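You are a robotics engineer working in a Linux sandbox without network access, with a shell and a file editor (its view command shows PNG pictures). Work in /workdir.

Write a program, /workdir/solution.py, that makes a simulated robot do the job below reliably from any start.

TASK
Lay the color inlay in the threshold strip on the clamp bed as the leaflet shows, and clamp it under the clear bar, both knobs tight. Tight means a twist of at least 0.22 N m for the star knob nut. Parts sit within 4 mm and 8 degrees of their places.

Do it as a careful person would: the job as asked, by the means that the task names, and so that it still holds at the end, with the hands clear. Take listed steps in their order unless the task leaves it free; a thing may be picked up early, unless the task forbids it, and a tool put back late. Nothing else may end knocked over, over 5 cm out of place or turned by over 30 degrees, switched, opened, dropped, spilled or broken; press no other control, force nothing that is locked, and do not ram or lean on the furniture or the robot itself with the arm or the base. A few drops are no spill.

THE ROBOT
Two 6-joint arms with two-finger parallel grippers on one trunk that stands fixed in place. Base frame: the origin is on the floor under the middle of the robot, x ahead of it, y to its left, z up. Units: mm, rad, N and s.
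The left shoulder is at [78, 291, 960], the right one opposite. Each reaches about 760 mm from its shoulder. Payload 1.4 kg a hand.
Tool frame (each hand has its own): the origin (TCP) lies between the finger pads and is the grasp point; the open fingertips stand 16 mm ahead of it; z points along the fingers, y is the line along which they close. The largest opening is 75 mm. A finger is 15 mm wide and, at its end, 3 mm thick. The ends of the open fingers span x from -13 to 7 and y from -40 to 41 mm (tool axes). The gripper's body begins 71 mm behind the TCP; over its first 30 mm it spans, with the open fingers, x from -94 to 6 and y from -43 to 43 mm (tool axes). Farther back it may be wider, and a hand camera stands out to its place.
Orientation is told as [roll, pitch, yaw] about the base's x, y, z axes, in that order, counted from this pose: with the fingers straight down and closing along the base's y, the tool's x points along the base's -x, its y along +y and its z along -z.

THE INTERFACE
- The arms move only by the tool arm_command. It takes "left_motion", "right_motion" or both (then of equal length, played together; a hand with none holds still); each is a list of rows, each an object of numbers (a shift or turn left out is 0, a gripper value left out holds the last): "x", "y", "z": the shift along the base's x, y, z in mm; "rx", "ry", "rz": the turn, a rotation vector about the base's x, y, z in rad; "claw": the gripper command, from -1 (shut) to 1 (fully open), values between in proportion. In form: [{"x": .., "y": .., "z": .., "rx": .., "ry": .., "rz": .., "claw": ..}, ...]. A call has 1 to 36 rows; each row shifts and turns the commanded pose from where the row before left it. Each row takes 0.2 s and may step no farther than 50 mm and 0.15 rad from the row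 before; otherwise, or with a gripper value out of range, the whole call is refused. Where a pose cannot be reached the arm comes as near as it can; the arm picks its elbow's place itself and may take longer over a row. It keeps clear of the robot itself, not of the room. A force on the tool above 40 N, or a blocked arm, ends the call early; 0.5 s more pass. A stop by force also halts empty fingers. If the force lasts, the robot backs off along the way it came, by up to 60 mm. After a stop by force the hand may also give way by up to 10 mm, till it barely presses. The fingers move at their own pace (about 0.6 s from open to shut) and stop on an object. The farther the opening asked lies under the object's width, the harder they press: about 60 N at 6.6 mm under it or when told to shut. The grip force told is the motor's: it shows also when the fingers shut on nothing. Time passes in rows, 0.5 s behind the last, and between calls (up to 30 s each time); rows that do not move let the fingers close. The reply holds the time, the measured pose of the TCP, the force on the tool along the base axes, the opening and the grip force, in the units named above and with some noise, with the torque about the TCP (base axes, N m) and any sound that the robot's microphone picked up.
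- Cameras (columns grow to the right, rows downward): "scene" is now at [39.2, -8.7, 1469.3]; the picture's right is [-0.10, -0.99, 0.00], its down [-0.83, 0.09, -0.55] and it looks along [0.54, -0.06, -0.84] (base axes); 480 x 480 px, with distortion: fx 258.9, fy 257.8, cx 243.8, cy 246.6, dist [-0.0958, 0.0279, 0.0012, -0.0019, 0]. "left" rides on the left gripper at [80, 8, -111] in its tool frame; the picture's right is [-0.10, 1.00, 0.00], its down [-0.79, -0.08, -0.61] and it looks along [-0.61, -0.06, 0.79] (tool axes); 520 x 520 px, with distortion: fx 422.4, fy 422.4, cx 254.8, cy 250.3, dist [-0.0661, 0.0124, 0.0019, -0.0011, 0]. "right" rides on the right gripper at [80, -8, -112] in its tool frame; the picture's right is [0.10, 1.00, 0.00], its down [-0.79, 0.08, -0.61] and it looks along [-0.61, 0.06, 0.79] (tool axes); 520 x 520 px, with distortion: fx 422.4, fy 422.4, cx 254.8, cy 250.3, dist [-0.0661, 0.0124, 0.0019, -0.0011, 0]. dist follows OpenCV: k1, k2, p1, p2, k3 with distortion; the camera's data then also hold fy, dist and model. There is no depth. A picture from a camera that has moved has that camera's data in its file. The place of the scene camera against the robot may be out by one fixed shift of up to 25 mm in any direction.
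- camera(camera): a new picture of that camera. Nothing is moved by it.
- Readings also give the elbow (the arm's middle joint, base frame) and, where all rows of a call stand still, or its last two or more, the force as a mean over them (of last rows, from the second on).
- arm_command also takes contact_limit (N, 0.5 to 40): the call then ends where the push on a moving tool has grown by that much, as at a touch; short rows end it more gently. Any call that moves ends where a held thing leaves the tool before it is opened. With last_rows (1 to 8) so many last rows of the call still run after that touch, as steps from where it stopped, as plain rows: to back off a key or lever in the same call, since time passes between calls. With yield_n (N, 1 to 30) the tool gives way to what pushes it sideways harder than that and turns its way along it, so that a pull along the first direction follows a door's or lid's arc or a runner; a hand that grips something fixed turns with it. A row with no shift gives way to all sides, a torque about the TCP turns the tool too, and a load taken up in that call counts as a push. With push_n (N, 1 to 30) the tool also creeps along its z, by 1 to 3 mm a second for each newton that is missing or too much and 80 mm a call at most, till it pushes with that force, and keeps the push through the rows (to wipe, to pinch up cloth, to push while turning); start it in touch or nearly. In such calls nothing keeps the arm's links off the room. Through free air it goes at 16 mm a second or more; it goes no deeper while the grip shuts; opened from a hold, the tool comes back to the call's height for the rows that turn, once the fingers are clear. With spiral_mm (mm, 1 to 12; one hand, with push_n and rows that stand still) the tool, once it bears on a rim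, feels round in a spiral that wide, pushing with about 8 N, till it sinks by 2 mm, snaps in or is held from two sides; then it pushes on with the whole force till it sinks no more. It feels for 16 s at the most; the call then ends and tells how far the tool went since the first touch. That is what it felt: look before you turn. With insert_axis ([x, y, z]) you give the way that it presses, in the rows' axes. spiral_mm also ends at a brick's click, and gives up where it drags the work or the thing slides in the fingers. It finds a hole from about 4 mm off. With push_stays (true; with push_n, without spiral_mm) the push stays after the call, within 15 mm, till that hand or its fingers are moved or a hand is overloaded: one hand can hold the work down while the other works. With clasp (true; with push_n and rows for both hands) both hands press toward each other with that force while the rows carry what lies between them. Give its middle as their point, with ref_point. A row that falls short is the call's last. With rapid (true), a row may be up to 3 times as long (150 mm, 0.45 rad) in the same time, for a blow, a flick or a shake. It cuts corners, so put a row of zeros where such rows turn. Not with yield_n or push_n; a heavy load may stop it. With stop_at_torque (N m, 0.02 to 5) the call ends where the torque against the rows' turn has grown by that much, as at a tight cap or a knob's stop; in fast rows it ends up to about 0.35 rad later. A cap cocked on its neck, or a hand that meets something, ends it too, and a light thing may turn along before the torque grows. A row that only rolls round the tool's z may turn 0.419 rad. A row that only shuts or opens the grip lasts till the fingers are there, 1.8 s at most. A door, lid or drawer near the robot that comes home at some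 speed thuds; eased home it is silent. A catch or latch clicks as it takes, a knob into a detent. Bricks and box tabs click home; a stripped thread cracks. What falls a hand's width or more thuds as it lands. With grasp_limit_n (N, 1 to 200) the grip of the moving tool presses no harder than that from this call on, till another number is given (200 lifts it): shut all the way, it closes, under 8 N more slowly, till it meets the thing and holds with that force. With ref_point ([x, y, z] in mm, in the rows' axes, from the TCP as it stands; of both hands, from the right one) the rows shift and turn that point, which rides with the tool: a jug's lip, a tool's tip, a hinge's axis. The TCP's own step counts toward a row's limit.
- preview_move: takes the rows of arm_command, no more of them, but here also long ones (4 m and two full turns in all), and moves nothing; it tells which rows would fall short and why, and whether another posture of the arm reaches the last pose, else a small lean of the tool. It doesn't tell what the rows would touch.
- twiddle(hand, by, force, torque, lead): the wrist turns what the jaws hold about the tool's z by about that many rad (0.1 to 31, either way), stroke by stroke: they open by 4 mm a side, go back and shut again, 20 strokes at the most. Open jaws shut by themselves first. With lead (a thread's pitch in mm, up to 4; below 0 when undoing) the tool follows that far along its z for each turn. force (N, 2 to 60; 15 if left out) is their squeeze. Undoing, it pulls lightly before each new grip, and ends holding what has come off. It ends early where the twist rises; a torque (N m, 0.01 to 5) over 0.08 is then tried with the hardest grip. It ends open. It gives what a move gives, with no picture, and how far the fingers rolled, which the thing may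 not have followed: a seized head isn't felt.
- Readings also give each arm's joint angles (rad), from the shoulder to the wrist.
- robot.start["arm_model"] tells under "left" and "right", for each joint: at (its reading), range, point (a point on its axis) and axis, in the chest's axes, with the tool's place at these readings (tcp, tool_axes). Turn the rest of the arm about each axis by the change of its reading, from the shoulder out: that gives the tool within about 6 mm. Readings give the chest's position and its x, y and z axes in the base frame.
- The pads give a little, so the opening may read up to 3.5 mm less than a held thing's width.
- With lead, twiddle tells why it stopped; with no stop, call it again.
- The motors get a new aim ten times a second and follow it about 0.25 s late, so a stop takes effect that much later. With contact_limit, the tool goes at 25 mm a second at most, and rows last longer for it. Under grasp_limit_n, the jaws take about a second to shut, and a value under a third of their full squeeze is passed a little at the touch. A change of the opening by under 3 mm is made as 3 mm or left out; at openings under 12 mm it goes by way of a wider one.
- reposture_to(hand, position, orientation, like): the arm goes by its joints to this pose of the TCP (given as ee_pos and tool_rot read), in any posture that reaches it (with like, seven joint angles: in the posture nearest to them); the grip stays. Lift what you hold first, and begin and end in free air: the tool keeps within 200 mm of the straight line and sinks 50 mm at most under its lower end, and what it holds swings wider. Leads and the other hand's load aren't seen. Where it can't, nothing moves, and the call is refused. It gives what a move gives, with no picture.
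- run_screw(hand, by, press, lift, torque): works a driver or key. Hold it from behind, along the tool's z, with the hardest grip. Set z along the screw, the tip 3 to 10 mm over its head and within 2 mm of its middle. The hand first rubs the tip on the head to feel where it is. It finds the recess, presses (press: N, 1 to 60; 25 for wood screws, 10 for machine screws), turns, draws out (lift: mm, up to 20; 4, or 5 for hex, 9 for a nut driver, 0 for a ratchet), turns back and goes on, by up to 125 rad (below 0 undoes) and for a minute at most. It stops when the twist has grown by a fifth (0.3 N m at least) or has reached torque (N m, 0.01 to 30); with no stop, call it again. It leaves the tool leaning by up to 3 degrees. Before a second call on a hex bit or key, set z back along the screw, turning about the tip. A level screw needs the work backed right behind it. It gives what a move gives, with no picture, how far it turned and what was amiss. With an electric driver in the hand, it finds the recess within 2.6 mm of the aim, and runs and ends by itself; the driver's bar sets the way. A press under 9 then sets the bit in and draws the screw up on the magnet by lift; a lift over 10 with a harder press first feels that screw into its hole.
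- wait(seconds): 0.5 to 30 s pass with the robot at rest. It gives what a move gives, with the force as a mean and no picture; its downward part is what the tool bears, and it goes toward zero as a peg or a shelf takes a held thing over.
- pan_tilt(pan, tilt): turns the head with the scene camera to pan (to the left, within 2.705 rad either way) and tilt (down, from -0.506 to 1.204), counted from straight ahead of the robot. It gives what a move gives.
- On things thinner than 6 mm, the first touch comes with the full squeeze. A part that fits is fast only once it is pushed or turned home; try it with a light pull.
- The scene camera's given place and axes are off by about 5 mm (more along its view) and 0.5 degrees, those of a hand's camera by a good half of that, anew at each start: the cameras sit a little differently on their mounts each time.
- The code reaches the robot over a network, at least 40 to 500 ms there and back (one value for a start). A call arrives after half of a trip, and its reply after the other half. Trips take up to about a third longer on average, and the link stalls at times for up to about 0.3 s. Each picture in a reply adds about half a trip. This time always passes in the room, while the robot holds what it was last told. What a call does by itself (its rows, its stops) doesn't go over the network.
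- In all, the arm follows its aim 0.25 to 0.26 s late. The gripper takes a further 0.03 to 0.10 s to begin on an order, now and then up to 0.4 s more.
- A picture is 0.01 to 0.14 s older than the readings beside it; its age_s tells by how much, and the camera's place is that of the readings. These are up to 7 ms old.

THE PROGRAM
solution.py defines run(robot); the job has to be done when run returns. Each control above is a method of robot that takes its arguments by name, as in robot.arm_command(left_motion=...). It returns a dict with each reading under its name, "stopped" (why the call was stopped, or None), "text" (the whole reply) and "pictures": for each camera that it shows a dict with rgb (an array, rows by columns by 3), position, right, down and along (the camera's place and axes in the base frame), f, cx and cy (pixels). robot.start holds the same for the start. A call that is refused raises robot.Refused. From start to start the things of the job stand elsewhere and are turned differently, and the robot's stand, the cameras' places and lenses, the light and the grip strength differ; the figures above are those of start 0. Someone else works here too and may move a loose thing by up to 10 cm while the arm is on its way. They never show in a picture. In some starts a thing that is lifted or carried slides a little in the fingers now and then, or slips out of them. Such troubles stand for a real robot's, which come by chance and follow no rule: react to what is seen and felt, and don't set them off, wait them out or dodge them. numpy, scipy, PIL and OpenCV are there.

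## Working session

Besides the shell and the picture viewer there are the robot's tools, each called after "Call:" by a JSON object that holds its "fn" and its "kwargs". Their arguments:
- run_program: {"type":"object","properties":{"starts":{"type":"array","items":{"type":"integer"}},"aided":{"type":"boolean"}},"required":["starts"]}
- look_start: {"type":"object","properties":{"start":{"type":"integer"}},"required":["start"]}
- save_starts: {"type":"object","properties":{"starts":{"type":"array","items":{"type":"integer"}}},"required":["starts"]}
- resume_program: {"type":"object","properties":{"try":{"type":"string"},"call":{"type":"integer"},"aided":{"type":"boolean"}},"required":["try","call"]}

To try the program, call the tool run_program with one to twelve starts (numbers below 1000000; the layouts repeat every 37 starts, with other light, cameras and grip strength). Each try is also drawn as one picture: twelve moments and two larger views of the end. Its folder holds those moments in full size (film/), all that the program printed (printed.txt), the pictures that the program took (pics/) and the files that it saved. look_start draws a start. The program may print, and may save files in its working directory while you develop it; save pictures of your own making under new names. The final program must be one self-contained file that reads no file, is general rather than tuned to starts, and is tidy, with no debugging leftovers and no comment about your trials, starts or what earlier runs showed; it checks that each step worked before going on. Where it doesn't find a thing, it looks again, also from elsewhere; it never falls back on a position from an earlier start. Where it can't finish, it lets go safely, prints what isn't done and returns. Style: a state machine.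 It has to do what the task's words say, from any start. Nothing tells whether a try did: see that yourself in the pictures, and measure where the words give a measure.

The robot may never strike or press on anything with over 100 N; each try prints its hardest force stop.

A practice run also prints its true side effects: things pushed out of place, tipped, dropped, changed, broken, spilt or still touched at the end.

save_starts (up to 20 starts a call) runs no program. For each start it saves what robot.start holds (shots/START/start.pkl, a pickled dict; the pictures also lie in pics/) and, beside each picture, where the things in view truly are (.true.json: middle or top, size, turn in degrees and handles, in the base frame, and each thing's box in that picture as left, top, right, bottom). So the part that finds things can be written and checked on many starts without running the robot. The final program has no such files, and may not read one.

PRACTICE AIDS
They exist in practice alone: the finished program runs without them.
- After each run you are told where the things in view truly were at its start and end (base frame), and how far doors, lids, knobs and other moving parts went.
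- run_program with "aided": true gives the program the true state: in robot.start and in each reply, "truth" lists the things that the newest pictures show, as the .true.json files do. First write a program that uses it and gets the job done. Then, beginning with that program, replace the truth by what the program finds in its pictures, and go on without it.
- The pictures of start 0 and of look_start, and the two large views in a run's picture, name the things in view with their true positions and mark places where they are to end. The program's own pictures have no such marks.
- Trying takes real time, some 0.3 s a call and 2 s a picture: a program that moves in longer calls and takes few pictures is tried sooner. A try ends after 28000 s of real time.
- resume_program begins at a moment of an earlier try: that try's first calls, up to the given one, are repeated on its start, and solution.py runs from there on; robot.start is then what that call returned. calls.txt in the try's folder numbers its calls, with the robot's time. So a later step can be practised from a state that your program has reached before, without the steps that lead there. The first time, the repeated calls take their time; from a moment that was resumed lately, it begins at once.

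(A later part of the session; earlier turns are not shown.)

```bash
cd /workdir && cat src/80_work.py
```

```text
# ----------------------------------------------------------------- handling

STRIP_PLACE = shifted(ACROSS, BED_TOP * UP)
BAR_PLACE = shifted(STRIP_PLACE, (GROOVE_FLOOR + PIECE_HEIGHT) * UP)
KEPT_DOWN = 1.3


def screwed(T, angle):
    """A knob's pose after turning it down its thread by an angle, or by each of several."""
    return T @ pose(np.multiply.outer(angle, -UP * PITCH / math.tau), rot_z(-angle))


def inward_of(seat):
    """The way from a seat toward the middle of the groove, in the strip's frame."""
    return -np.sign(seat[0, 3]) * np.eye(3)[0]


def flush(kind, in_hand):
    """The pose in the hand that a thing takes if the pads square it up."""
    jaw = max(kind.jaws, key=lambda jaw: abs(in_hand[1, :3] @ jaw.axis))
    axis = in_hand[:3, :3] @ jaw.axis
    grip = apply(inverse(in_hand), 12 * UP) * (1, 0, 1) if kind.long else jaw.centre
    R = rot_exp(np.cross(axis, (0, np.sign(axis[1]), 0))) @ in_hand[:3, :3]
    return pose(apply(in_hand, grip) * (1, 0, 1) - R @ grip, R)


class Worker:
    """The single acts of the job: taking a thing, putting it down, laying it in its place."""

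    def __init__(self, bench):
        self.bench = bench
        self.strip = bench.all_of(STRIP)[0]

    def place_of(self, kind, place):
        if kind is KNOB:
            return pose((0, STUD_PLACE * (1 - 2 * place), STUD_TOP))
        return self.strip.T @ kind.seats[place] if kind in PIECES else STRIP_PLACE if kind is STRIP else BAR_PLACE

    def remeasure(self, thing, view):
        """Fits a resting thing anew in a picture; it is forgotten if it is not there."""
        self.bench.notice(view, thing)
        if thing.kind.long:
            T = refit_slab([view], thing.kind, thing.T, self.bench.covers([thing]), 14, 0.6)
            thing.forget()
            thing.T = T

    def grasp(self, planner):
        """Looks closely at the thing and closes a hand on it. Returns the plan that was followed."""
        bench, thing, looked = self.bench, planner.thing, None
        for _ in range(4):
            plan = planner.pick(looked)
            if plan is None:
                if not thing.laid:
                    self.drag_clear(thing)
                raise Setback(f"no grip on the {thing.kind.name} is in reach")
            arm = plan.arm
            log("plan", thing.kind.name, arm.name, plan.cost, describe(plan.T), plan.T[:3, 3], plan.opening)  #dbg
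            if looked is arm and np.all(np.less(distance(raised(plan.T, 45), arm.tool), (30, 0.35))):
                break
            bench.use(arm)
            bench.travel(arm, raised(plan.T, 45), FULL_OPENING)
            self.remeasure(thing, bench.look(arm))
            if thing.T is None:
                raise Setback(f"the {thing.kind.name} is not where it was")
            looked = arm
        planner.tried.append(plan.T)
        arm.move(raised(plan.T, 17), 10, plan.opening)
        arm.settle(raised(plan.T, 11), 1.5)
        if np.linalg.norm(arm.press(plan.T, step=4)[:3]) > 1.3:
            arm.press(plan.T)
        arm.relax()
        if offset(arm.tool, plan.T)[2] > 2:
            arm.press(shifted(plan.T, -UP))
        log("  at grip", show(offset(arm.tool, plan.T)))  #dbg
        arm.set_opening(0, thing.kind.force)
        log("  closed", arm.opening, show(offset(arm.tool, plan.T)))  #dbg
        if not max(6, plan.opening - (50 if thing.kind.long else 28)) < arm.opening < plan.opening - 3:
            self.release(arm, plan.opening)
            raise Setback(f"the grip on the {thing.kind.name} missed")
        return plan

    def take(self, planner):
        """Grips and lifts the thing. Returns the arm that holds it."""
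        bench, thing, plan = self.bench, planner.thing, self.grasp(planner)
        arm, unswung = plan.arm, inverse(plan.arm.tool) @ thing.T
        arm.held, arm.in_hand = thing, inverse(arm.tool) @ plan.swung
        if thing.kind.long:
            arm.lag.load_changed()
        arm.move(shifted(arm.tool, (36 if thing.kind.long else 30) * UP))
        self.fit_held(arm, [bench.look(arm)], [unswung, flush(thing.kind, arm.in_hand)], 0.25 if thing.kind is BAR else 0.45)
        return arm

    def fit_held(self, arm, views, others=(), least_share=0.45):
        """Measures how the held thing sits in the hand, starting from how it last did and from some other poses."""
        thing, kind, starts = arm.held, arm.held.kind, [arm.in_hand, *others]
        turn = 0.02 if kind.long else 2.5 / kind.radius
        doubt = in_axes(arm.tool[:3, :3], spread(2.5, 1.5, 2, turn / 3, turn / 2, turn / 2))
        fit = best_fit(views, kind, arm.tool @ np.array(starts), doubt, self.bench.covers([thing]), 10)
        if fit.share < 0.7 and not kind.long:
            x, z, dip = grid((0, -4, 4), (0, 4), np.radians((0, -12, 12, -25, 25)))
            slid = pose(np.c_[x, 0 * x, z + 12], rot_y(dip)) @ pose(-12 * UP) @ arm.in_hand
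            other = best_fit(views, kind, arm.tool @ slid, doubt, self.bench.covers([thing]), 6)
            fit = other if other.share > fit.share + 0.15 else fit
        log("  held", fit.share, fit.count, "moved", show(offset(inverse(arm.tool) @ fit.T, arm.in_hand)), "opening", arm.opening)  #dbg
        if arm.opening < 6 or fit.share < least_share:
            raise Setback(f"the {kind.name} does not sit in the hand as it should")
        thing.T, arm.in_hand = fit.T, inverse(arm.tool) @ fit.T

    def release(self, arm, opening=None, rise=40):
        """Opens the fingers a little and draws the hand up."""
        self.bench.carry(arm)
        if arm.held and arm.held.kind.long:
            arm.lag.unload()
        arm.relax(down=KEPT_DOWN * bool(arm.held))
        arm.set_opening(arm.opening + 11 if opening is None else opening)
        arm.held = None
        arm.move(raised(arm.tool, rise), 8)
        arm.play([], 3, FULL_OPENING)

    def back_off(self, arm):
        """Draws a hand up from where it was stopped; what it has lost is forgotten, and what is stuck is let go."""
        arm.play([], 2)
        self.bench.carry(arm)
        if arm.held and arm.opening < 6:
            arm.held.forget()
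            arm.held = None
            arm.lag.unload()
        T = arm.tool
        if not arm.held:
            if T[2, 3] < STUD_TOP + 40 and arm.opening < FULL_OPENING - 5:
                self.release(arm)
            elif T[2, 3] < STUD_TOP:
                arm.move(raised(T, 30), 8)
        elif arm.model.joints(shifted(T, 25 * UP))[1] and arm.press(shifted(T, 25 * UP))[2] < -14:
            arm.press(T)
            self.release(arm)

    def put_aside(self, arm, planner):
        """Puts the held thing down at the board's front, as upright as the hand can turn it.

        A long thing that touches down with one end is pressed on, so that it swivels level in the grip.
        """
        bench, thing = self.bench, arm.held
        cost, poses = planner.staging(arm, arm.in_hand[None])
        if not np.isfinite(cost[0]):
            raise Setback(f"there is no place to put the {thing.kind.name} down")
        log("stage", cost[0], describe(poses[0]), poses[0][:3, 3], np.degrees(tilt(poses[0] @ arm.in_hand)))  #dbg
        bench.use(arm)
        bench.travel(arm, shifted(poses[0], 25 * UP))
        bench.look(arm)
        arm.move(shifted(poses[0], 10 * UP))
        arm.press(shifted(poses[0], -UP), -0.5 * UP)
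        flat = shifted(poses[0], (6 - apply(poses[0], finger_points(arm.opening))[:, 2].min()) * UP)
        if thing.kind.long and flat[2, 3] < poses[0][2, 3] - 10 and arm.model.joints(flat, 0.02)[1]:
            arm.press(flat, step=5)
            arm.in_hand = inverse(flat) @ pose(thing.T[:3, 3] * (1, 1, 0), rot_z(heading(thing.T)))
        self.release(arm)
        self.remeasure(thing, bench.look(arm))

    def hand_at(self, arm, T, height=0.0):
        return shifted(T, np.multiply.outer(height, UP)) @ inverse(arm.in_hand)

    def post_observer(self, arm, point):
        """Brings the other hand to where its camera sees a point near the busy one. Returns the hands that look."""
        bench, other = self.bench, self.bench.other(arm)
        T = bench.vantage(other, point, 220, None, 0.6, arm)
        if T is None:
            return [arm]
        bench.travel(other, T, FULL_OPENING)
        return [arm, other]

    def lay_slab(self, arm, goal, clear):
        """Brings the strip or the bar over its pins or studs, lines it up under both cameras and lowers it."""
        bench, thing = self.bench, arm.held
        bench.travel(arm, self.hand_at(arm, goal, STUD_TOP + 12 - goal[2, 3]))
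        ends = np.outer((1, -1), (thing.kind.size[0] / 2 - 18, 0, 0))
        lookers = self.post_observer(arm, np.array([0, arm.side * ends[0, 0], goal[2, 3] + clear + 15]))
        slid = [arm.in_hand @ pose((slide, 0, 0)) for slide in range(-72, 73, 8)]
        dipped = [arm.in_hand @ inverse(grip) @ pose(R=rot_y(dip)) @ grip for dip in np.radians((-9, -6, -3, 3, 6, 9))
                  for grip in [pose(-inverse(arm.in_hand)[:3, 3] * (1, 0, 0))]]
        self.fit_held(arm, [bench.look(looker) for looker in lookers], [*slid, *dipped, flush(thing.kind, arm.in_hand)])

        def height():
            bench.carry(arm)
            log("  ends", apply(inverse(goal) @ thing.T, ends).ravel())  #dbg
            return apply(thing.T, ends)[:, 2].max() - goal[2, 3]

        turns = np.linspace(0, 2 * math.tau, 20)
        rattle = np.c_[np.c_[np.cos(turns), np.sin(turns)] * 1.5 * np.sin(turns / 4)[:, None] ** 2, np.full(20, -2.0)]
        for aside in [(0, 0), (0, 0), (0, 3), (0, -3), (2, 0), (-2, 0), (0, 6), (0, -6)]:
            aim = shifted(goal, (*aside, 0))
            arm.move(self.hand_at(arm, aim, clear + 6))
            self.fit_held(arm, [bench.look(looker) for looker in lookers])
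            log("  over", show(offset(thing.T, goal)))  #dbg
            arm.settle(self.hand_at(arm, aim, clear + 3), 0.6)
            arm.press(self.hand_at(arm, aim, clear - 7), -UP)
            if height() < clear - 3:
                arm.follow(self.hand_at(arm, aim, np.maximum(np.linspace(clear - 7, 7 - clear, 20), 0)), rattle, 2)
                self.fit_held(arm, [bench.look(looker) for looker in lookers])
                if height() < max(3, clear - 7):
                    self.release(arm)
                    thing.T = STRIP_PLACE if thing is self.strip else goal
                    return
        raise Setback(f"the {thing.kind.name} does not go down in its place")

    def tamp(self, point, force, drag=None):
        """Presses down on a point with shut fingers, which may then drag it along. Returns how far above it they bore."""
        bench, ways = self.bench, []
        R = attitude(*grid(degrees(-180, 165, 15), degrees(-42, 42, 14), degrees(-45, 45, 15)))
        poses = pose(point - fingertips(R, 1.0), R)
        for arm in bench.arms:
            cost = np.maximum(posture_cost(arm, poses), posture_cost(arm, shifted(poses, 45 * UP)))
            cost += room_cost(hand_room(arm, shifted(poses, 5 * UP), 0, bench.obstacles()))
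            ways.append((cost.min(), arm, poses[cost.argmin()]))
        cost, arm, T = min(ways, key=lambda way: way[0])
        if not np.isfinite(cost):
            raise Setback("no finger reaches there")
        bench.use(arm)
        bench.travel(arm, shifted(T, 45 * UP), FULL_OPENING)
        bench.look(arm)
        arm.set_opening(0, 30)
        arm.move(shifted(T, 24 * UP))
        height = arm.press(T, -force * UP)[2]
        if drag is not None:
            arm.press(shifted(T, drag), -force * UP)
        arm.relax()
        arm.move(shifted(arm.tool, 40 * UP), 8)
        arm.play([], 3, FULL_OPENING)
        log("  tamped", point, describe(T), height)  #dbg
        return height

    def drag_clear(self, thing):
        """Draws a thing that no grip can get round into the open."""
        ways = 25 * rot_z(degrees(0, 330, 30))[:, :, 0]
        obstacles = [(BED, np.eye(4)), *self.bench.bodies([thing])]
        room = clearance(shifted(thing.T, ways + 2 * UP), thing.kind.surface, obstacles) - 0.05 * ways[:, 0]
        top = apply(thing.T, thing.kind.crowns[(thing.kind.rests[:, 2] @ thing.T[2, :3]).argmax()])
        self.tamp(top, 6 if thing.kind.long else 2, ways[room.argmax()])
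        thing.forget()

    def bar_is_seated(self, bar):
        """Whether the bar lies round its studs and flat on the pieces, by a look at both ends, and if in doubt by feel."""
        bench, ends = self.bench, np.outer((1, -1), (STUD_PLACE, 0, 0))
        views = [bench.look_at(bench.nearest_arm(end), end, 220, None, 0.6) for end in apply(BAR_PLACE, ends)]
        views, covers = [view for view in views if view], bench.covers([bar])
        starts = [BAR_PLACE @ pose((a + b) / 2 * UP, rot_y((b - a) / (2 * STUD_PLACE)))
                  for a, b in itertools.product((0, 6, 12, 19), repeat=2)]
        fit = best_fit(views, BAR, starts, spread(2, 2, 2, 0.015, 0.01, 0.01), covers, 8)
        off = abs(apply(fit.T, ends) - apply(BAR_PLACE, ends)).max()
        log("  bar", fit.share, fit.count, (apply(fit.T, ends) - apply(BAR_PLACE, ends)).ravel())  #dbg
        seated = fit.share > 0.45 and off < 2.5
        if not seated and best_fit(views, BAR, [BAR_PLACE], spread(1, 1, 1, 0.003, 0.003, 0.003), covers, 3).share > 0.25:
            seated = all([-6 < self.tamp(point, 3) < 2.5 for point in apply(BAR_PLACE, 0.7 * ends + BAR_SIZE[2] * UP)])
        bar.T = BAR_PLACE if seated else fit.T
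        return seated

    def start_knob(self, arm, goal):
        """Sets a knob on its stud and gives it one stroke, till a light pull shows that the thread has it."""
        bench, knob = self.bench, arm.held
        bench.travel(arm, self.hand_at(arm, goal, HOVER))
        for aside in [(0, 0), (0, 0), (2.5, 0), (-2.5, 0), (0, 2.5), (0, -2.5)]:
            aim = shifted(goal, (*aside, 0))
            arm.move(self.hand_at(arm, aim, 9))
            self.fit_held(arm, [bench.look(arm)])
            arm.settle(self.hand_at(arm, aim, 3))
            if arm.press(self.hand_at(arm, aim, -1), -2 * UP)[2] > 5:
                raise Setback("something is in the way of the knob")
            turns = np.linspace(0, STROKE, 25)
            turns = turns[np.cumprod(arm.model.joints(self.hand_at(arm, screwed(aim, turns)), 0.02)[1] | (turns < 0.5)) > 0]
            arm.follow(self.hand_at(arm, screwed(aim, turns), -1), -2 * UP)
            T = arm.tool
            if arm.press(T, 3 * UP)[2] < 4:
                arm.press(T)
                self.release(arm, rise=HOVER)
                knob.T = screwed(goal, turns[-1])
                return
            arm.follow(self.hand_at(arm, aim @ pose(R=rot_z(-turns[::-1])), 9))
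        raise Setback("the knob does not take its thread")

    def knob_is_on(self, view, knob):
        """Whether the knob that was let go shows upright on its stud; if it does, its turn is taken from the picture."""
        fit = best_fit([view], KNOB, screwed(knob.T, np.radians((0, -15, 15))), spread(1, 1, 1, 0.01, 0.01, 0.2),
                       self.bench.covers([knob]), 6)
        log("  knob", fit.share, fit.count, show(offset(fit.T, knob.T)))  #dbg
        if fit.share < 0.4:
            return False
        knob.T = screwed(knob.T, -offset(fit.T, knob.T)[5])
        return True

    def fit_inlay(self, view):
        """Fits the strip and the pieces in it as one body, so that they agree with this picture."""
        bench, parts = self.bench, [self.strip] + self.bench.inlaid()
        outlines = [(part.seat, thing_outline(part.kind, part.T, bench.covers([part]))) for part in parts]

        def outline(view, eye, reach):
            for M, own in outlines:
                for points, tangents, out, likeness in own(view, apply(inverse(M), eye), reach):
                    yield apply(M, points), tangents @ M[:3, :3].T, out @ M[:3, :3].T, likeness

        starts = [(self.strip.T, narrowing(8)), *((shifted(STRIP_PLACE, (0, y, 0)), (4, 2, 2)) for y in (-1.5, 0, 1.5))]
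        doubt = spread(0.7, 0.7, 0.3, 0.002, 0.002, 0.005)
        fit = max((fit_edges([view], T, outline, doubt, reaches, STRIP_PLACE) for T, reaches in starts), key=lambda fit: fit.count)
        log("  inlay", fit.share, fit.count, show(offset(fit.T, STRIP_PLACE)))  #dbg
        if fit.share > 0.5:
            for part in parts:
                part.T = fit.T @ part.seat
        return fit

    def lay_piece(self, arm, goal):
        """Sets a piece into the groove by feel, and lets go once a picture shows it between the walls.

        It comes down tipped, a little aside and inward of its seat, so that its near edge is sure to
        enter. That edge is drawn against its wall, the piece is levelled and slid out to its neighbour.
        Where the fingers lean so far that their heels straddle the inlay, those are kept over its middle.
        """
        bench, piece, kind = self.bench, arm.held, arm.held.kind
        seat = inverse(self.strip.T) @ goal
        inward, slides = inward_of(seat), np.arange(-2, 12, 0.25)
        ends = [(solid, self.strip.T) for solid in STRIP.solids[3:]]
        ends += [(laid.kind.solids[0], self.strip.T @ shifted(laid.seat, laid.gap * inward_of(laid.seat))) for laid in bench.inlaid()]
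        room = clearance(self.strip.T @ shifted(seat, np.outer(slides, inward)), kind.rim, ends)
        gap, home, snug = slides[np.minimum(room, 4).argmax()], slides[(room > 0).argmax()], room.max() < 4
        near_side, heel = -np.sign(goal[0, 1]), apply(inverse(arm.in_hand), HEEL)
        outward, to_wall = -self.strip.T[:3, :3] @ inward, near_side * goal[:3, 1]
        swivel = -1 / heel[0] if heel[2] < PIECE_HEIGHT + 6 else 0.0

        def hand(height, aside, slide, tip=math.radians(4.5)):
            across = -near_side * aside
            T = pose((kind.slant * across, across, height), rot_z(swivel * across) @ rot_x(-near_side * tip))
            return self.hand_at(arm, self.strip.T @ shifted(seat, slide * inward) @ T)

        log("  gap", gap, home, room.max(), heel)  #dbg
        bench.travel(arm, hand(40, 2.5, gap))
        for aside, along in ((2.5, 0), (2.5, 0), (1.5, 1), (3.5, -1), (1.0, 1.8), (2.5, -1.8), (2.0, 0)):
            arm.move(hand(18, aside, gap + along))
            view = bench.look(arm)
            self.fit_inlay(view)
            self.fit_held(arm, [view])
            arm.settle(hand(16, aside, gap + along), 0.8 if snug else 1.5)
            if not snug:
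                arm.settle(hand(7, aside, gap + along), 1.0)
            if arm.press(hand(1, aside, gap + along), -1.0 * UP)[2] > 5:
                continue
            arm.press(hand(1.2, -0.5, gap + along), 1.6 * to_wall - 0.7 * UP)
            if snug:
                arm.press(hand(0.4, -0.5, gap + along, math.radians(1)), 1.7 * to_wall - UP)
            arm.press(hand(0, -0.5, gap + along, 0), 0.8 * to_wall - 1.8 * UP)
            for push in (1.6, 2.8):
                arm.press(hand(0, 0, gap if snug else home, 0), push * outward * (not snug) - UP)
                arm.relax(down=KEPT_DOWN)
                self.fit_inlay(bench.look(arm))
                off = apply(inverse(self.strip.T), piece.T[:3, 3]) - seat[:3, 3]
                log("  set", off @ inward, off)  #dbg
                if snug or off @ inward < 1.6 or abs(off[1]) > 1.5:
                    break
            if abs(off[1]) < 1.5 and off[2] < 3 and -3 < off @ inward < gap + 2:
                return self.release(arm)
        raise Setback(f"the {kind.name} does not go into the groove")

    def slide_inward(self, piece, slide):
        """Slides a laid piece a little way toward the middle of the groove."""
        arm, way = self.grasp(Planner(self.bench, piece, piece.T)).arm, inward_of(piece.seat)
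        inward, start = self.strip.T[:3, :3] @ way, arm.tool
        for force in (0.0, 0.3, 0.6, 1.0):
            short = -arm.press(shifted(start, slide * inward), force * inward + 0.2 * UP)[:3] @ inward
            if short < 0.7:
                break
        piece.seat = shifted(piece.seat, (slide - short) * way)
        piece.T = self.strip.T @ piece.seat
        self.release(arm)

    def shows_seated(self, piece, view):
        """Whether a piece looks like lying in its seat, and no more like riding on either rim."""
        inward, covers, fits = inward_of(piece.seat), self.bench.covers([piece]), []
        seat, doubt = self.strip.T @ piece.seat, spread(0.4, 2, 0.15, 0.003, 0.003, 0.02)
        for side, slide, aside in [*itertools.product([0], (0, 2.5, 5), [0]), *itertools.product((1, -1), (0, 4), (1.2, 3, 5, 8))]:
            T = self.strip.T @ shifted(piece.seat, slide * inward) @ pose((0, side * aside, 1.5 * abs(side)), rot_x(0.1 * side))
            fit = fit_edges([view], T, thing_outline(piece.kind, T, covers), doubt, (3, 2, 2))
            aside = apply(inverse(seat), fit.T[:3, 3])[1]
            possible = side * aside > 0.3 if side else abs(aside) < 1.2
            fits.append((fit.count * fit.share * possible, fit))
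        (worth, seated), (riding, _) = (max(some, key=lambda found: found[0]) for some in (fits[:3], fits[3:]))
        piece.gap = (seated.T[:3, 3] - seat[:3, 3]) @ self.strip.T[:3, :3] @ inward
        log("  lies", seated.share, seated.count, "ratio", riding / (worth + 1e-6), "slide", piece.gap)  #dbg
        return seated.share > 0.6 and riding < 1.22 * worth and piece.gap > -1.8

    def piece_is_seated(self, piece, view):
        """Whether the piece shows in its seat in this picture, or else in one from the front, where riding shows best."""
        if self.shows_seated(piece, view):
            return True
        view = self.bench.look_at(self.bench.nearest_arm(piece.middle), piece.middle, 190, 0.0, 0.55)
        return bool(view and self.fit_inlay(view) and self.shows_seated(piece, view))
```

```bash
cd /workdir && cat src/60_bench.py
```

```text
# ----------------------------------------------------------------- the bench

PARKED = np.array([-0.85, 0.08, 1.65, 1.35, math.pi / 2, -0.5])
FIRST_LOOKS = [((0, -20, 10), 430, 0, 0.3), ((0, -100, 10), 260, -1.2, 0.2), ((0, -100, 10), 250, 1.6, 0.5),
               ((-130, -40, 0), 380, 0, 0), ((130, -70, 0), 380, 0, 0.3), ((-110, -330, 0), 380, 0, 0),
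               ((60, -330, 0), 380, 0, 0.1)]
SIGHT_LINE = unit([0.0, -0.28, 1.0])
TABLE_TOP = Solid(box(3000, 3000, -100, TABLE), 1e3)
LEAFLET = Solid([(x, y, z) for x, z in ((229, -60), (290, 280), (500, 280), (500, -60)) for y in (-330, 330)], 1e3)
TUB = Solid(np.add(box(240, 200, TABLE, 70), (175, 558, 0)), 1e3)
BED_SIDES = Solid(box(96, 344, -50, 50), 1e3)
STUD_ROOM = [Solid(np.add(box(12, 12, 0, STUD_TOP), (0, y, 0)), 1e3) for y in (STUD_PLACE, -STUD_PLACE)]
FIXED = [(solid, np.eye(4)) for solid in (TABLE_TOP, LEAFLET, TUB, BOARD, BED, *STUD_ROOM)]


def finger_points(opening):
    points = []
    for z in (FINGER_LENGTH, 12, 6, 0, -7, -15, -25, -36, -47, -54, -70):
        far = np.interp(z, (-54, -47, -36, 12.4, FINGER_LENGTH), (-93, -70, -52, -7.5, -6.5))
        thick = np.interp(z, (-54, -12, 13, FINGER_LENGTH), (25, 7.6, 3.3, 2.6))
        points += [(x, y, z) for x in np.linspace(far, FINGER_EDGE, int((FINGER_EDGE - far) / 9) + 2) for y in (0, thick)]
    return np.vstack(both_fingers(points, opening))


def hand_points(arm, opening):
    """Points on the hand's surface, in the tool frame."""
    body = np.stack(grid(np.linspace(-94, 6, 10), np.linspace(-43, 43, 9), [-71]), axis=1)
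    back = np.stack(grid([-95, -44, 7], [-43, 0, 43], [-95]), axis=1)
    wrist = np.stack(grid([-74, -44, -14], [-30, 0, 30], [-120, -145, -170, -200]), axis=1)
    camera = apply(arm.mount, np.stack(grid([-15, 0, 15], [-15, 0, 15], [2, -25]), axis=1))
    return np.vstack([finger_points(opening), body, back, wrist, camera, between((0, 0, -119), (60, 0, -119), (0, 0.5, 1))])


def clearance(poses, points, obstacles):
    """For each pose of a cloud of points, its least distance from the obstacles."""
    placed = [(apply(T, solid.corners), solid.planes @ inverse(T), solid.fillet) for solid, T in obstacles]

    def least_gaps(some):
        cloud, least = apply(some, points), np.full(len(some), 60.0)
        low, high = cloud.min(axis=(0, 1)) - 60, cloud.max(axis=(0, 1)) + 60
        for corners, planes, fillet in placed:
            if np.all(corners.max(axis=0) > low) and np.all(corners.min(axis=0) < high):
                gaps = (planes[:, :3] @ cloud.reshape(-1, 3).T + planes[:, 3:]).max(axis=0) - fillet
                least = np.minimum(least, gaps.reshape(len(some), -1).min(axis=1))
        return least

    return in_batches(least_gaps, poses, 2 + 30000 // len(points))


def redness(colour):
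    return np.log((colour[..., 0] + 4) / (colour[..., 1] + 4))


def warmth(colour):
    return np.log((colour[..., 0] + 4) / (colour[..., 2] + 4))


class Bench:
    """The board with its bed and loose things, as far as they are known, and the arms over it."""

    def __init__(self, robot):
        self.robot = robot
        self.arms = [Arm(robot, "left"), Arm(robot, "right")]
        self.things = [Thing(kind) for kind in (STRIP, *PIECES, *PIECES, BAR, KNOB, KNOB)]
        self.bed_redness, self.light = {}, {}

    def all_of(self, kind):
        return [thing for thing in self.things if thing.kind is kind]

    def inlaid(self):
        return [thing for thing in self.things if thing.laid and thing.kind in PIECES]

    def bodies(self, without=()):
        return [(solid, thing.T) for thing in self.things for solid in thing.kind.solids
                if thing.T is not None and thing not in without]

    def obstacles(self, without=()):
        return FIXED + self.bodies(without)

    def fixture_outline(self, camera):
        least_red = self.bed_redness[camera]

        def bed(inside, outside):
            red = redness(inside)
            return logistic(15 * (red - least_red)) * logistic(20 * (red - redness(outside) - 0.12))

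        def board(inside, outside):
            return logistic(25 * (warmth(inside) - warmth(outside) - 0.12)) * logistic(15 * (least_red - redness(inside)))

        def outline(view, eye, reach):
            parts = [(BED, bed, 1.5), (BOARD, board, 3.0)]
            if reach < 5 and np.linalg.norm(eye) < 450:
                parts += [(solid, None, 1.5) for solid in PINS + STUDS]
            covers = self.covers()
            for solid, likeness, margin in parts:
                points, tangents, out = edge_points(solid, eye)
                keep = view.is_free(view.project(points))
                others = [cover for cover in covers if cover[0] is not solid and (likeness or cover[0] is not BED)]
                keep[keep] = unhidden(points[keep], eye, others, margin, margin + 2)
                yield points[keep], tangents[keep], out[keep], likeness

        return outline

    def search_bed(self, view, camera, T, doubt):
        """Finds the bed from afar as the red patch of the right shape."""
        red = redness(cv2.blur(view.image, (3, 3))) * (view.image[..., 0] > 60)
        found = []
        for least_red in (0.22, 0.28, 0.34, 0.40, 0.46, 0.52):
            for blob in blobs(view, red > least_red, 600)[:3]:
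                start = T
                if camera == "scene":
                    start = pose(view.on_level([blob.middle], BOARD_HEIGHT)[0], T[:3, :3])
                rough, cost = blob.fit(BED.corners * 1.01, start, doubt)
                if cost < 60:
                    self.bed_redness[camera] = float(np.median(red[blob.mask > 0])) - 0.13
                    fit = fit_edges([view], rough, self.fixture_outline(camera), doubt, (6, 4, 2, 2), start)
                    found.append((fit.count, self.bed_redness[camera], fit))
        if not found or max(f[0] for f in found) < 80:
            return None
        _, self.bed_redness[camera], fit = max(found, key=lambda f: f[0])
        return fit

    def find_bed(self):
        """Places the robot against the bench with the head's camera."""
        for head in (None, (0.0, 0.95), (0.35, 0.9), (-0.35, 0.9), (0.0, 0.7)):
            if head:
                self.robot.pan_tilt(pan=head[0], tilt=head[1])
            view = View(self.robot.camera(camera="scene")["pictures"]["scene"])
            record(view, "scene")  #dbg
            fit = self.search_bed(view, "scene", np.eye(4), spread(40, 40, 15, 0.012, 0.012, 0.15))
            if fit and fit.share > 0.65:
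                log("bed", fit.T[:3, 3], np.degrees(heading(fit.T)), fit.share, fit.count, self.bed_redness)  #dbg
                place = pose([*fit.T[:2, 3], (fit.T[2, 3] + BOARD_HEIGHT) / 2], rot_z(heading(fit.T)))
                for arm in self.arms:
                    arm.model = Calibration(arm.side, inverse(place))
                return
        raise Setback("the clamp bed is not in sight")

    def survey(self):
        """Teaches each arm where it truly is, and finds the loose things."""
        for arm in self.arms:
            mount, share = find_mount(arm, self.robot.start["pictures"][arm.name])
            if share > 0.4:
                arm.mount = mount
            start = arm.q
            arm.sweep(lambda shares: between(start, PARKED, shares))
        self.find_bed()
        views = []
        for arm in self.arms:
            for (x, y, z), away, yaw, slant in FIRST_LOOKS:
                view = self.look_at(arm, (x, y * arm.side, z), away, yaw * arm.side, slant)
                if view is not None:
                    self.notice(view)
                    views.append(view)
        for kind in (STRIP, BAR):
            self.all_of(kind)[0].T = match_slab([view for view in views if view.wood is not None], kind, self.covers())
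        self.search(self.things, None, views, rounds=1)

    def look(self, arm):
        """A picture from the hand, its place pinned down by the bed and board where they show."""
        view = View(self.robot.camera(camera=arm.name)["pictures"][arm.name])
        arm.model.last_miss = np.eye(4)
        hide_fingers(view, arm)
        view.T = arm.tool @ arm.mount
        self.carry(arm)
        to_origin = np.eye(6)
        to_origin[:3, 3:] = np.cross(np.eye(3), arm.tool[:3, 3])
        doubt = 2 * to_origin @ arm.model.doubt(arm.q) @ to_origin.T
        if arm.name in self.bed_redness:
            fit = self.follow_bed(view, arm.name, doubt)
        else:
            fit = self.search_bed(view, arm.name, np.eye(4), doubt)
        view.pinned = fit is not None and fit.count >= 25 and fit.share > 0.55
        before = arm.tool  #dbg
        if view.pinned:
            view.T = inverse(fit.T) @ view.T
            arm.model.learn(arm.q, view.T @ inverse(arm.mount), to_origin.T @ fit.information @ to_origin)
            self.carry(arm)
        self.weigh_light(view, arm.name)
        log("look", len(VIEWS), arm.name, fit and (round(fit.share, 2), fit.count), "at", arm.tool[:3, 3], "moved", show(offset(arm.tool, before)))  #dbg
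        record(view, arm.name, arm)  #dbg
        return view

    def covers(self, without=()):
        return [(solid, np.eye(4)) for solid in (BED, *STUDS)] + self.bodies(without)

    def in_sight(self, view, points, without=()):
        seen = view.is_free(view.project(points))
        seen[seen] = unhidden(points[seen], view.T[:3, 3], self.covers(without), 2.0, 0.0)
        return seen

    def weigh_light(self, view, camera):
        """Takes the board's wood as the picture's measure of colour, or else that of the last picture."""
        pixels = view.project(BARE_WOOD[self.in_sight(view, BARE_WOOD)])
        if len(pixels) > 25:
            wood = view.sample(pixels[None])[0]
            self.light[camera] = (np.median(hues(wood), axis=0), np.percentile(hues(wood) @ TINT, 30),
                                  0.94 * np.percentile(wood[:, 0], 95))
        view.wood, view.untinted, view.glare = self.light.get(camera, (None, 0.0, 255.0))

    def follow_bed(self, view, camera, doubt):
        """Finds the bed and the board near where the arm's model puts them."""
        point = view.on_level([(view.size[0] / 2, 150)], 0)[0]
        J = np.c_[np.eye(3), -np.cross(np.eye(3), point)]
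        pixels = math.sqrt(np.trace(J @ doubt @ J.T)) * view.focal[0] / np.linalg.norm(point - view.T[:3, 3])
        fits = []
        for widen in (1, 2.5):
            reaches = narrowing(min(50, widen * max(10, 2 * pixels)))
            fits.append(fit_edges([view], np.eye(4), self.fixture_outline(camera), doubt * widen ** 2, reaches))
            if fits[0].share > 0.85:
                break
        return fits[-1] if fits[-1].share > fits[0].share + 0.04 else fits[0]

    @staticmethod
    def carry(arm):
        if arm.held:
            arm.held.T = arm.tool @ arm.in_hand

    def moving_points(self, arm, opening=None):
        points = hand_points(arm, arm.opening if opening is None else opening)
        if arm.held:
            points = np.vstack([points, apply(arm.in_hand, arm.held.kind.surface)])
        return points

    @staticmethod
    def hull(arm, margin):
        """An obstacle round the arm, from its hand to its shoulder."""
        points = [*apply(arm.tool, hand_points(arm, arm.opening)), apply(arm.model.base, shoulder(arm.side))]
        return Solid(points, 1e3, fillet=margin), np.eye(4)

    def travel(self, arm, T, opening=None, step=42.0):
        """Goes to T through free air, by the joints, lifting the shoulder as far as things require."""
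        start, end = arm.aim, arm.joints(T)
        points, obstacles = self.moving_points(arm), self.obstacles([arm.held]) + [self.hull(self.other(arm), 10)]

        def joints(shares, lift):
            q = between(start, end + arm.lag.sag * bool(arm.held), logistic(9 * (shares - 0.5)) * 1.0225 - 0.01125 if lift else shares)
            q[:, 1] -= lift * np.sin(math.pi * shares) ** 0.7
            return q

        shares, ways = np.linspace(0, 1, 25), []
        for lift in (0, 0.06, 0.12, 0.2, 0.3, 0.45):
            room = clearance(arm.model.tool(joints(shares, lift)), points, obstacles)
            wanted = np.minimum(22, np.minimum(room[0] + 90 * shares, room[-1] + 90 * (1 - shares)) - 4)
            ways.append((min(0, (room - wanted).min()), -lift))
            if ways[-1][0] == 0:
                break
        lift = -max(ways)[1]
        arm.sweep(lambda shares: joints(np.clip(shares, 0, 1), lift), step, opening)
        self.carry(arm)

    def park(self, arm):
        if abs(arm.q - PARKED).max() > 0.1:
            self.travel(arm, arm.model.tool(PARKED))

    def use(self, arm):
        """Clears the bench of the other arm."""
        self.park(self.other(arm))

    def other(self, arm):
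        return self.arms[arm is self.arms[0]]

    def vantage(self, arm, point, away, yaw=None, slant=0.0, busy=None):
        """A pose from which the hand's camera has the point in sight, clear of a busy hand; or None."""
        yaws, leans, ranges = grid(degrees(-180, 170, 10), degrees(-45, 30, 7.5), away * np.array([1, 1.2, 1.45]))
        R = attitude(yaws, leans)
        sight = R @ arm.mount[:3, :3] @ SIGHT_LINE
        eyes = point - ranges[:, None] * sight
        poses = pose(eyes - R @ arm.mount[:3, 3], R)
        q, usable = arm.model.joints(poses)
        cost = 2 * abs(np.arccos(-sight[:, 2]) - slant) + 3 * (ranges / away - 1)
        cost += 0.25 * np.linalg.norm(q - arm.q, axis=1) if yaw is None else abs(wrap(yaws - yaw))
        points, obstacles = self.moving_points(arm), self.obstacles([arm.held])
        if busy:
            hand = apply(busy.tool, hand_points(busy, busy.opening)[len(finger_points(0)):])
            usable &= ~Solid(hand, 1e3).hides(point, eyes, 15)
            cost += 1.5 * abs(sight @ np.cross(UP, busy.tool[:3, 1]))
            obstacles.append(self.hull(busy, 45))
        for some in np.array_split(np.argsort(cost + 1e3 * ~usable)[:usable.sum()], 1 + usable.sum() // 40):
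            if len(some) and len(clear := some[clearance(poses[some], points, obstacles) > 25]):
                return poses[clear[0]]
        return None

    def look_at(self, arm, point, away, yaw=None, slant=0.0):
        T = self.vantage(arm, np.array(point, float), away, yaw, slant)
        if T is None:
            return None
        self.use(arm)
        self.travel(arm, T)
        return self.look(arm)

    def notice(self, view, wanted=None):
        """Brings the small loose parts up to date with a picture; the wanted one is measured anew."""
        if view.wood is None:
            return
        spots, eye = seeds(view), view.T[:3, 3]
        loose = [thing for thing in self.things if not thing.kind.long and not thing.laid
                 and thing not in (arm.held for arm in self.arms)]

        def shows_at(thing, colour, pixel, within):
            body = [(solid, thing.T) for solid in thing.kind.solids]
            return thing.kind.colour == colour and not unhidden(view.on_level([pixel], TABLE), eye, body, within, 0.0)[0]

        def is_known(colour, pixel):
            return any(shows_at(thing, colour, pixel, 1) for thing in self.things if thing.T is not None)

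        for thing in (thing for thing in loose if thing.T is not None):
            plain = unit(eye - thing.middle)[2] > 0.6 and self.shows_whole(view, thing.kind, thing.T, [thing])
            if thing is wanted or plain and not any(shows_at(thing, *spot, 15) for spot in spots):
                spots.append((thing.kind.colour, view.project(thing.middle + 5 * UP)))
                thing.forget()
        missing = [thing for thing in loose if thing.T is None]
        found = [self.identify(view, colour, pixel, alike) for colour, pixel in spots
                 if (alike := [thing for thing in missing if thing.kind.colour == colour]) and not is_known(colour, pixel)]
        for _, kind, T in sorted(filter(None, found), key=lambda match: -match[0]):
            middle, alike = apply(T, kind.middle), [thing for thing in missing if thing.T is None and thing.kind is kind]
            if alike and not is_known(kind.colour, view.project(middle)):
                thing = min(alike, key=lambda thing: 150 if thing.last_place is None else np.linalg.norm(thing.last_place - middle))
                thing.T = T
                log("  found", kind.name, _, thing.middle, np.degrees(heading(T)), np.degrees(tilt(T)))  #dbg

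    def identify(self, view, colour, pixel, missing):
        """The worth, kind and pose of what shows at the pixel, or None. Only a thing that has been moved can be on the bed."""
        found = []
        by_bed = clearance(pose(view.on_level([pixel], 25)[0]), np.zeros((1, 3)), [(BED, np.eye(4))]) < 20
        for kind in (kind for kind in (*PIECES, KNOB) if kind.colour == colour):
            if self.in_sight(view, view.on_level([pixel], 6))[0]:
                worth, share, T = match(view, kind, pixel)
                found.append((worth, kind, T, worth > 5 and share > 0.62 and self.shows_whole(view, kind, T)))
            if by_bed and any(thing.last_place is not None for thing in missing):
                relief = Relief([(BED, np.eye(4)), *self.bodies([thing for thing in self.things if not thing.laid])])
                worth, share, T = match_perched(view, kind, pixel, relief, self.covers())
                found.append((worth, kind, T, worth > 10 and share > 0.76 and self.shows_whole(view, kind, T, self.things)))
        *best, sure = max(found, key=lambda match: match[0], default=[False])
        return best if sure else None

    def shows_whole(self, view, kind, T, without=()):
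        near = np.linalg.norm(T[:3, 3] - view.T[:3, 3]) < 500
        return near and self.in_sight(view, apply(T, kind.surface), without).mean() > 0.9

    def search(self, things, near=None, views=(), rounds=3):
        """Looks over the bench, outward from near and from ever other sides, till the things are found."""
        views = list(views)
        xs, ys = grid(np.arange(-200, 221, 30), np.arange(-480, 481, 30))
        cells = np.c_[xs, ys, 0 * xs + 3.0]
        left_out = [(TUB, np.eye(4))] + [(BED, np.eye(4))] * (near is None)
        cells = cells[clearance(pose(cells), np.zeros((1, 3)), left_out) > 12]
        surround = np.array([(0, 0, 0), (22, 0, 0), (-22, 0, 0), (0, 22, 0), (0, -22, 0)])
        order = np.hypot(*((cells - (near if near is not None else (-20, 0, 0)))[:, :2] * (1, 0.6)).T)
        for away, slant, turn in ((400, 0.15, 0.0), (300, 0.45, 0.9), (260, 0.2, -0.9))[:rounds]:
            unseen, counted = np.ones(len(cells), bool), len(views) if turn else 0
            while True:
                for view in views[counted:]:
                    free = view.is_free(view.project(cells[:, None] + surround)).all(axis=1)
                    unseen &= ~(free & (np.linalg.norm(cells - view.T[:3, 3], axis=1) < 1.2 * away))
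                if len(views) > counted:
                    for thing in things:
                        if thing.T is None and thing.kind.long:
                            thing.T = match_slab([v for v in views[-8:] if v.wood is not None], thing.kind, self.covers())
                counted = len(views)
                if all(thing.T is not None for thing in things):
                    return
                if not unseen.any():
                    break
                first = np.argmin(order + 1e4 * ~unseen)
                group = unseen & (np.linalg.norm(cells - cells[first], axis=1) < 0.3 * away)
                unseen[first] = False
                point = cells[group].mean(axis=0)
                arm = self.nearest_arm(point)
                view = self.look_at(arm, point, away, turn * arm.side, slant)
                if view is not None:
                    self.notice(view)
                    views.append(view)

    def nearest_arm(self, point):
        return min(self.arms, key=lambda arm: np.linalg.norm(apply(arm.model.base, shoulder(arm.side)) - point))
```

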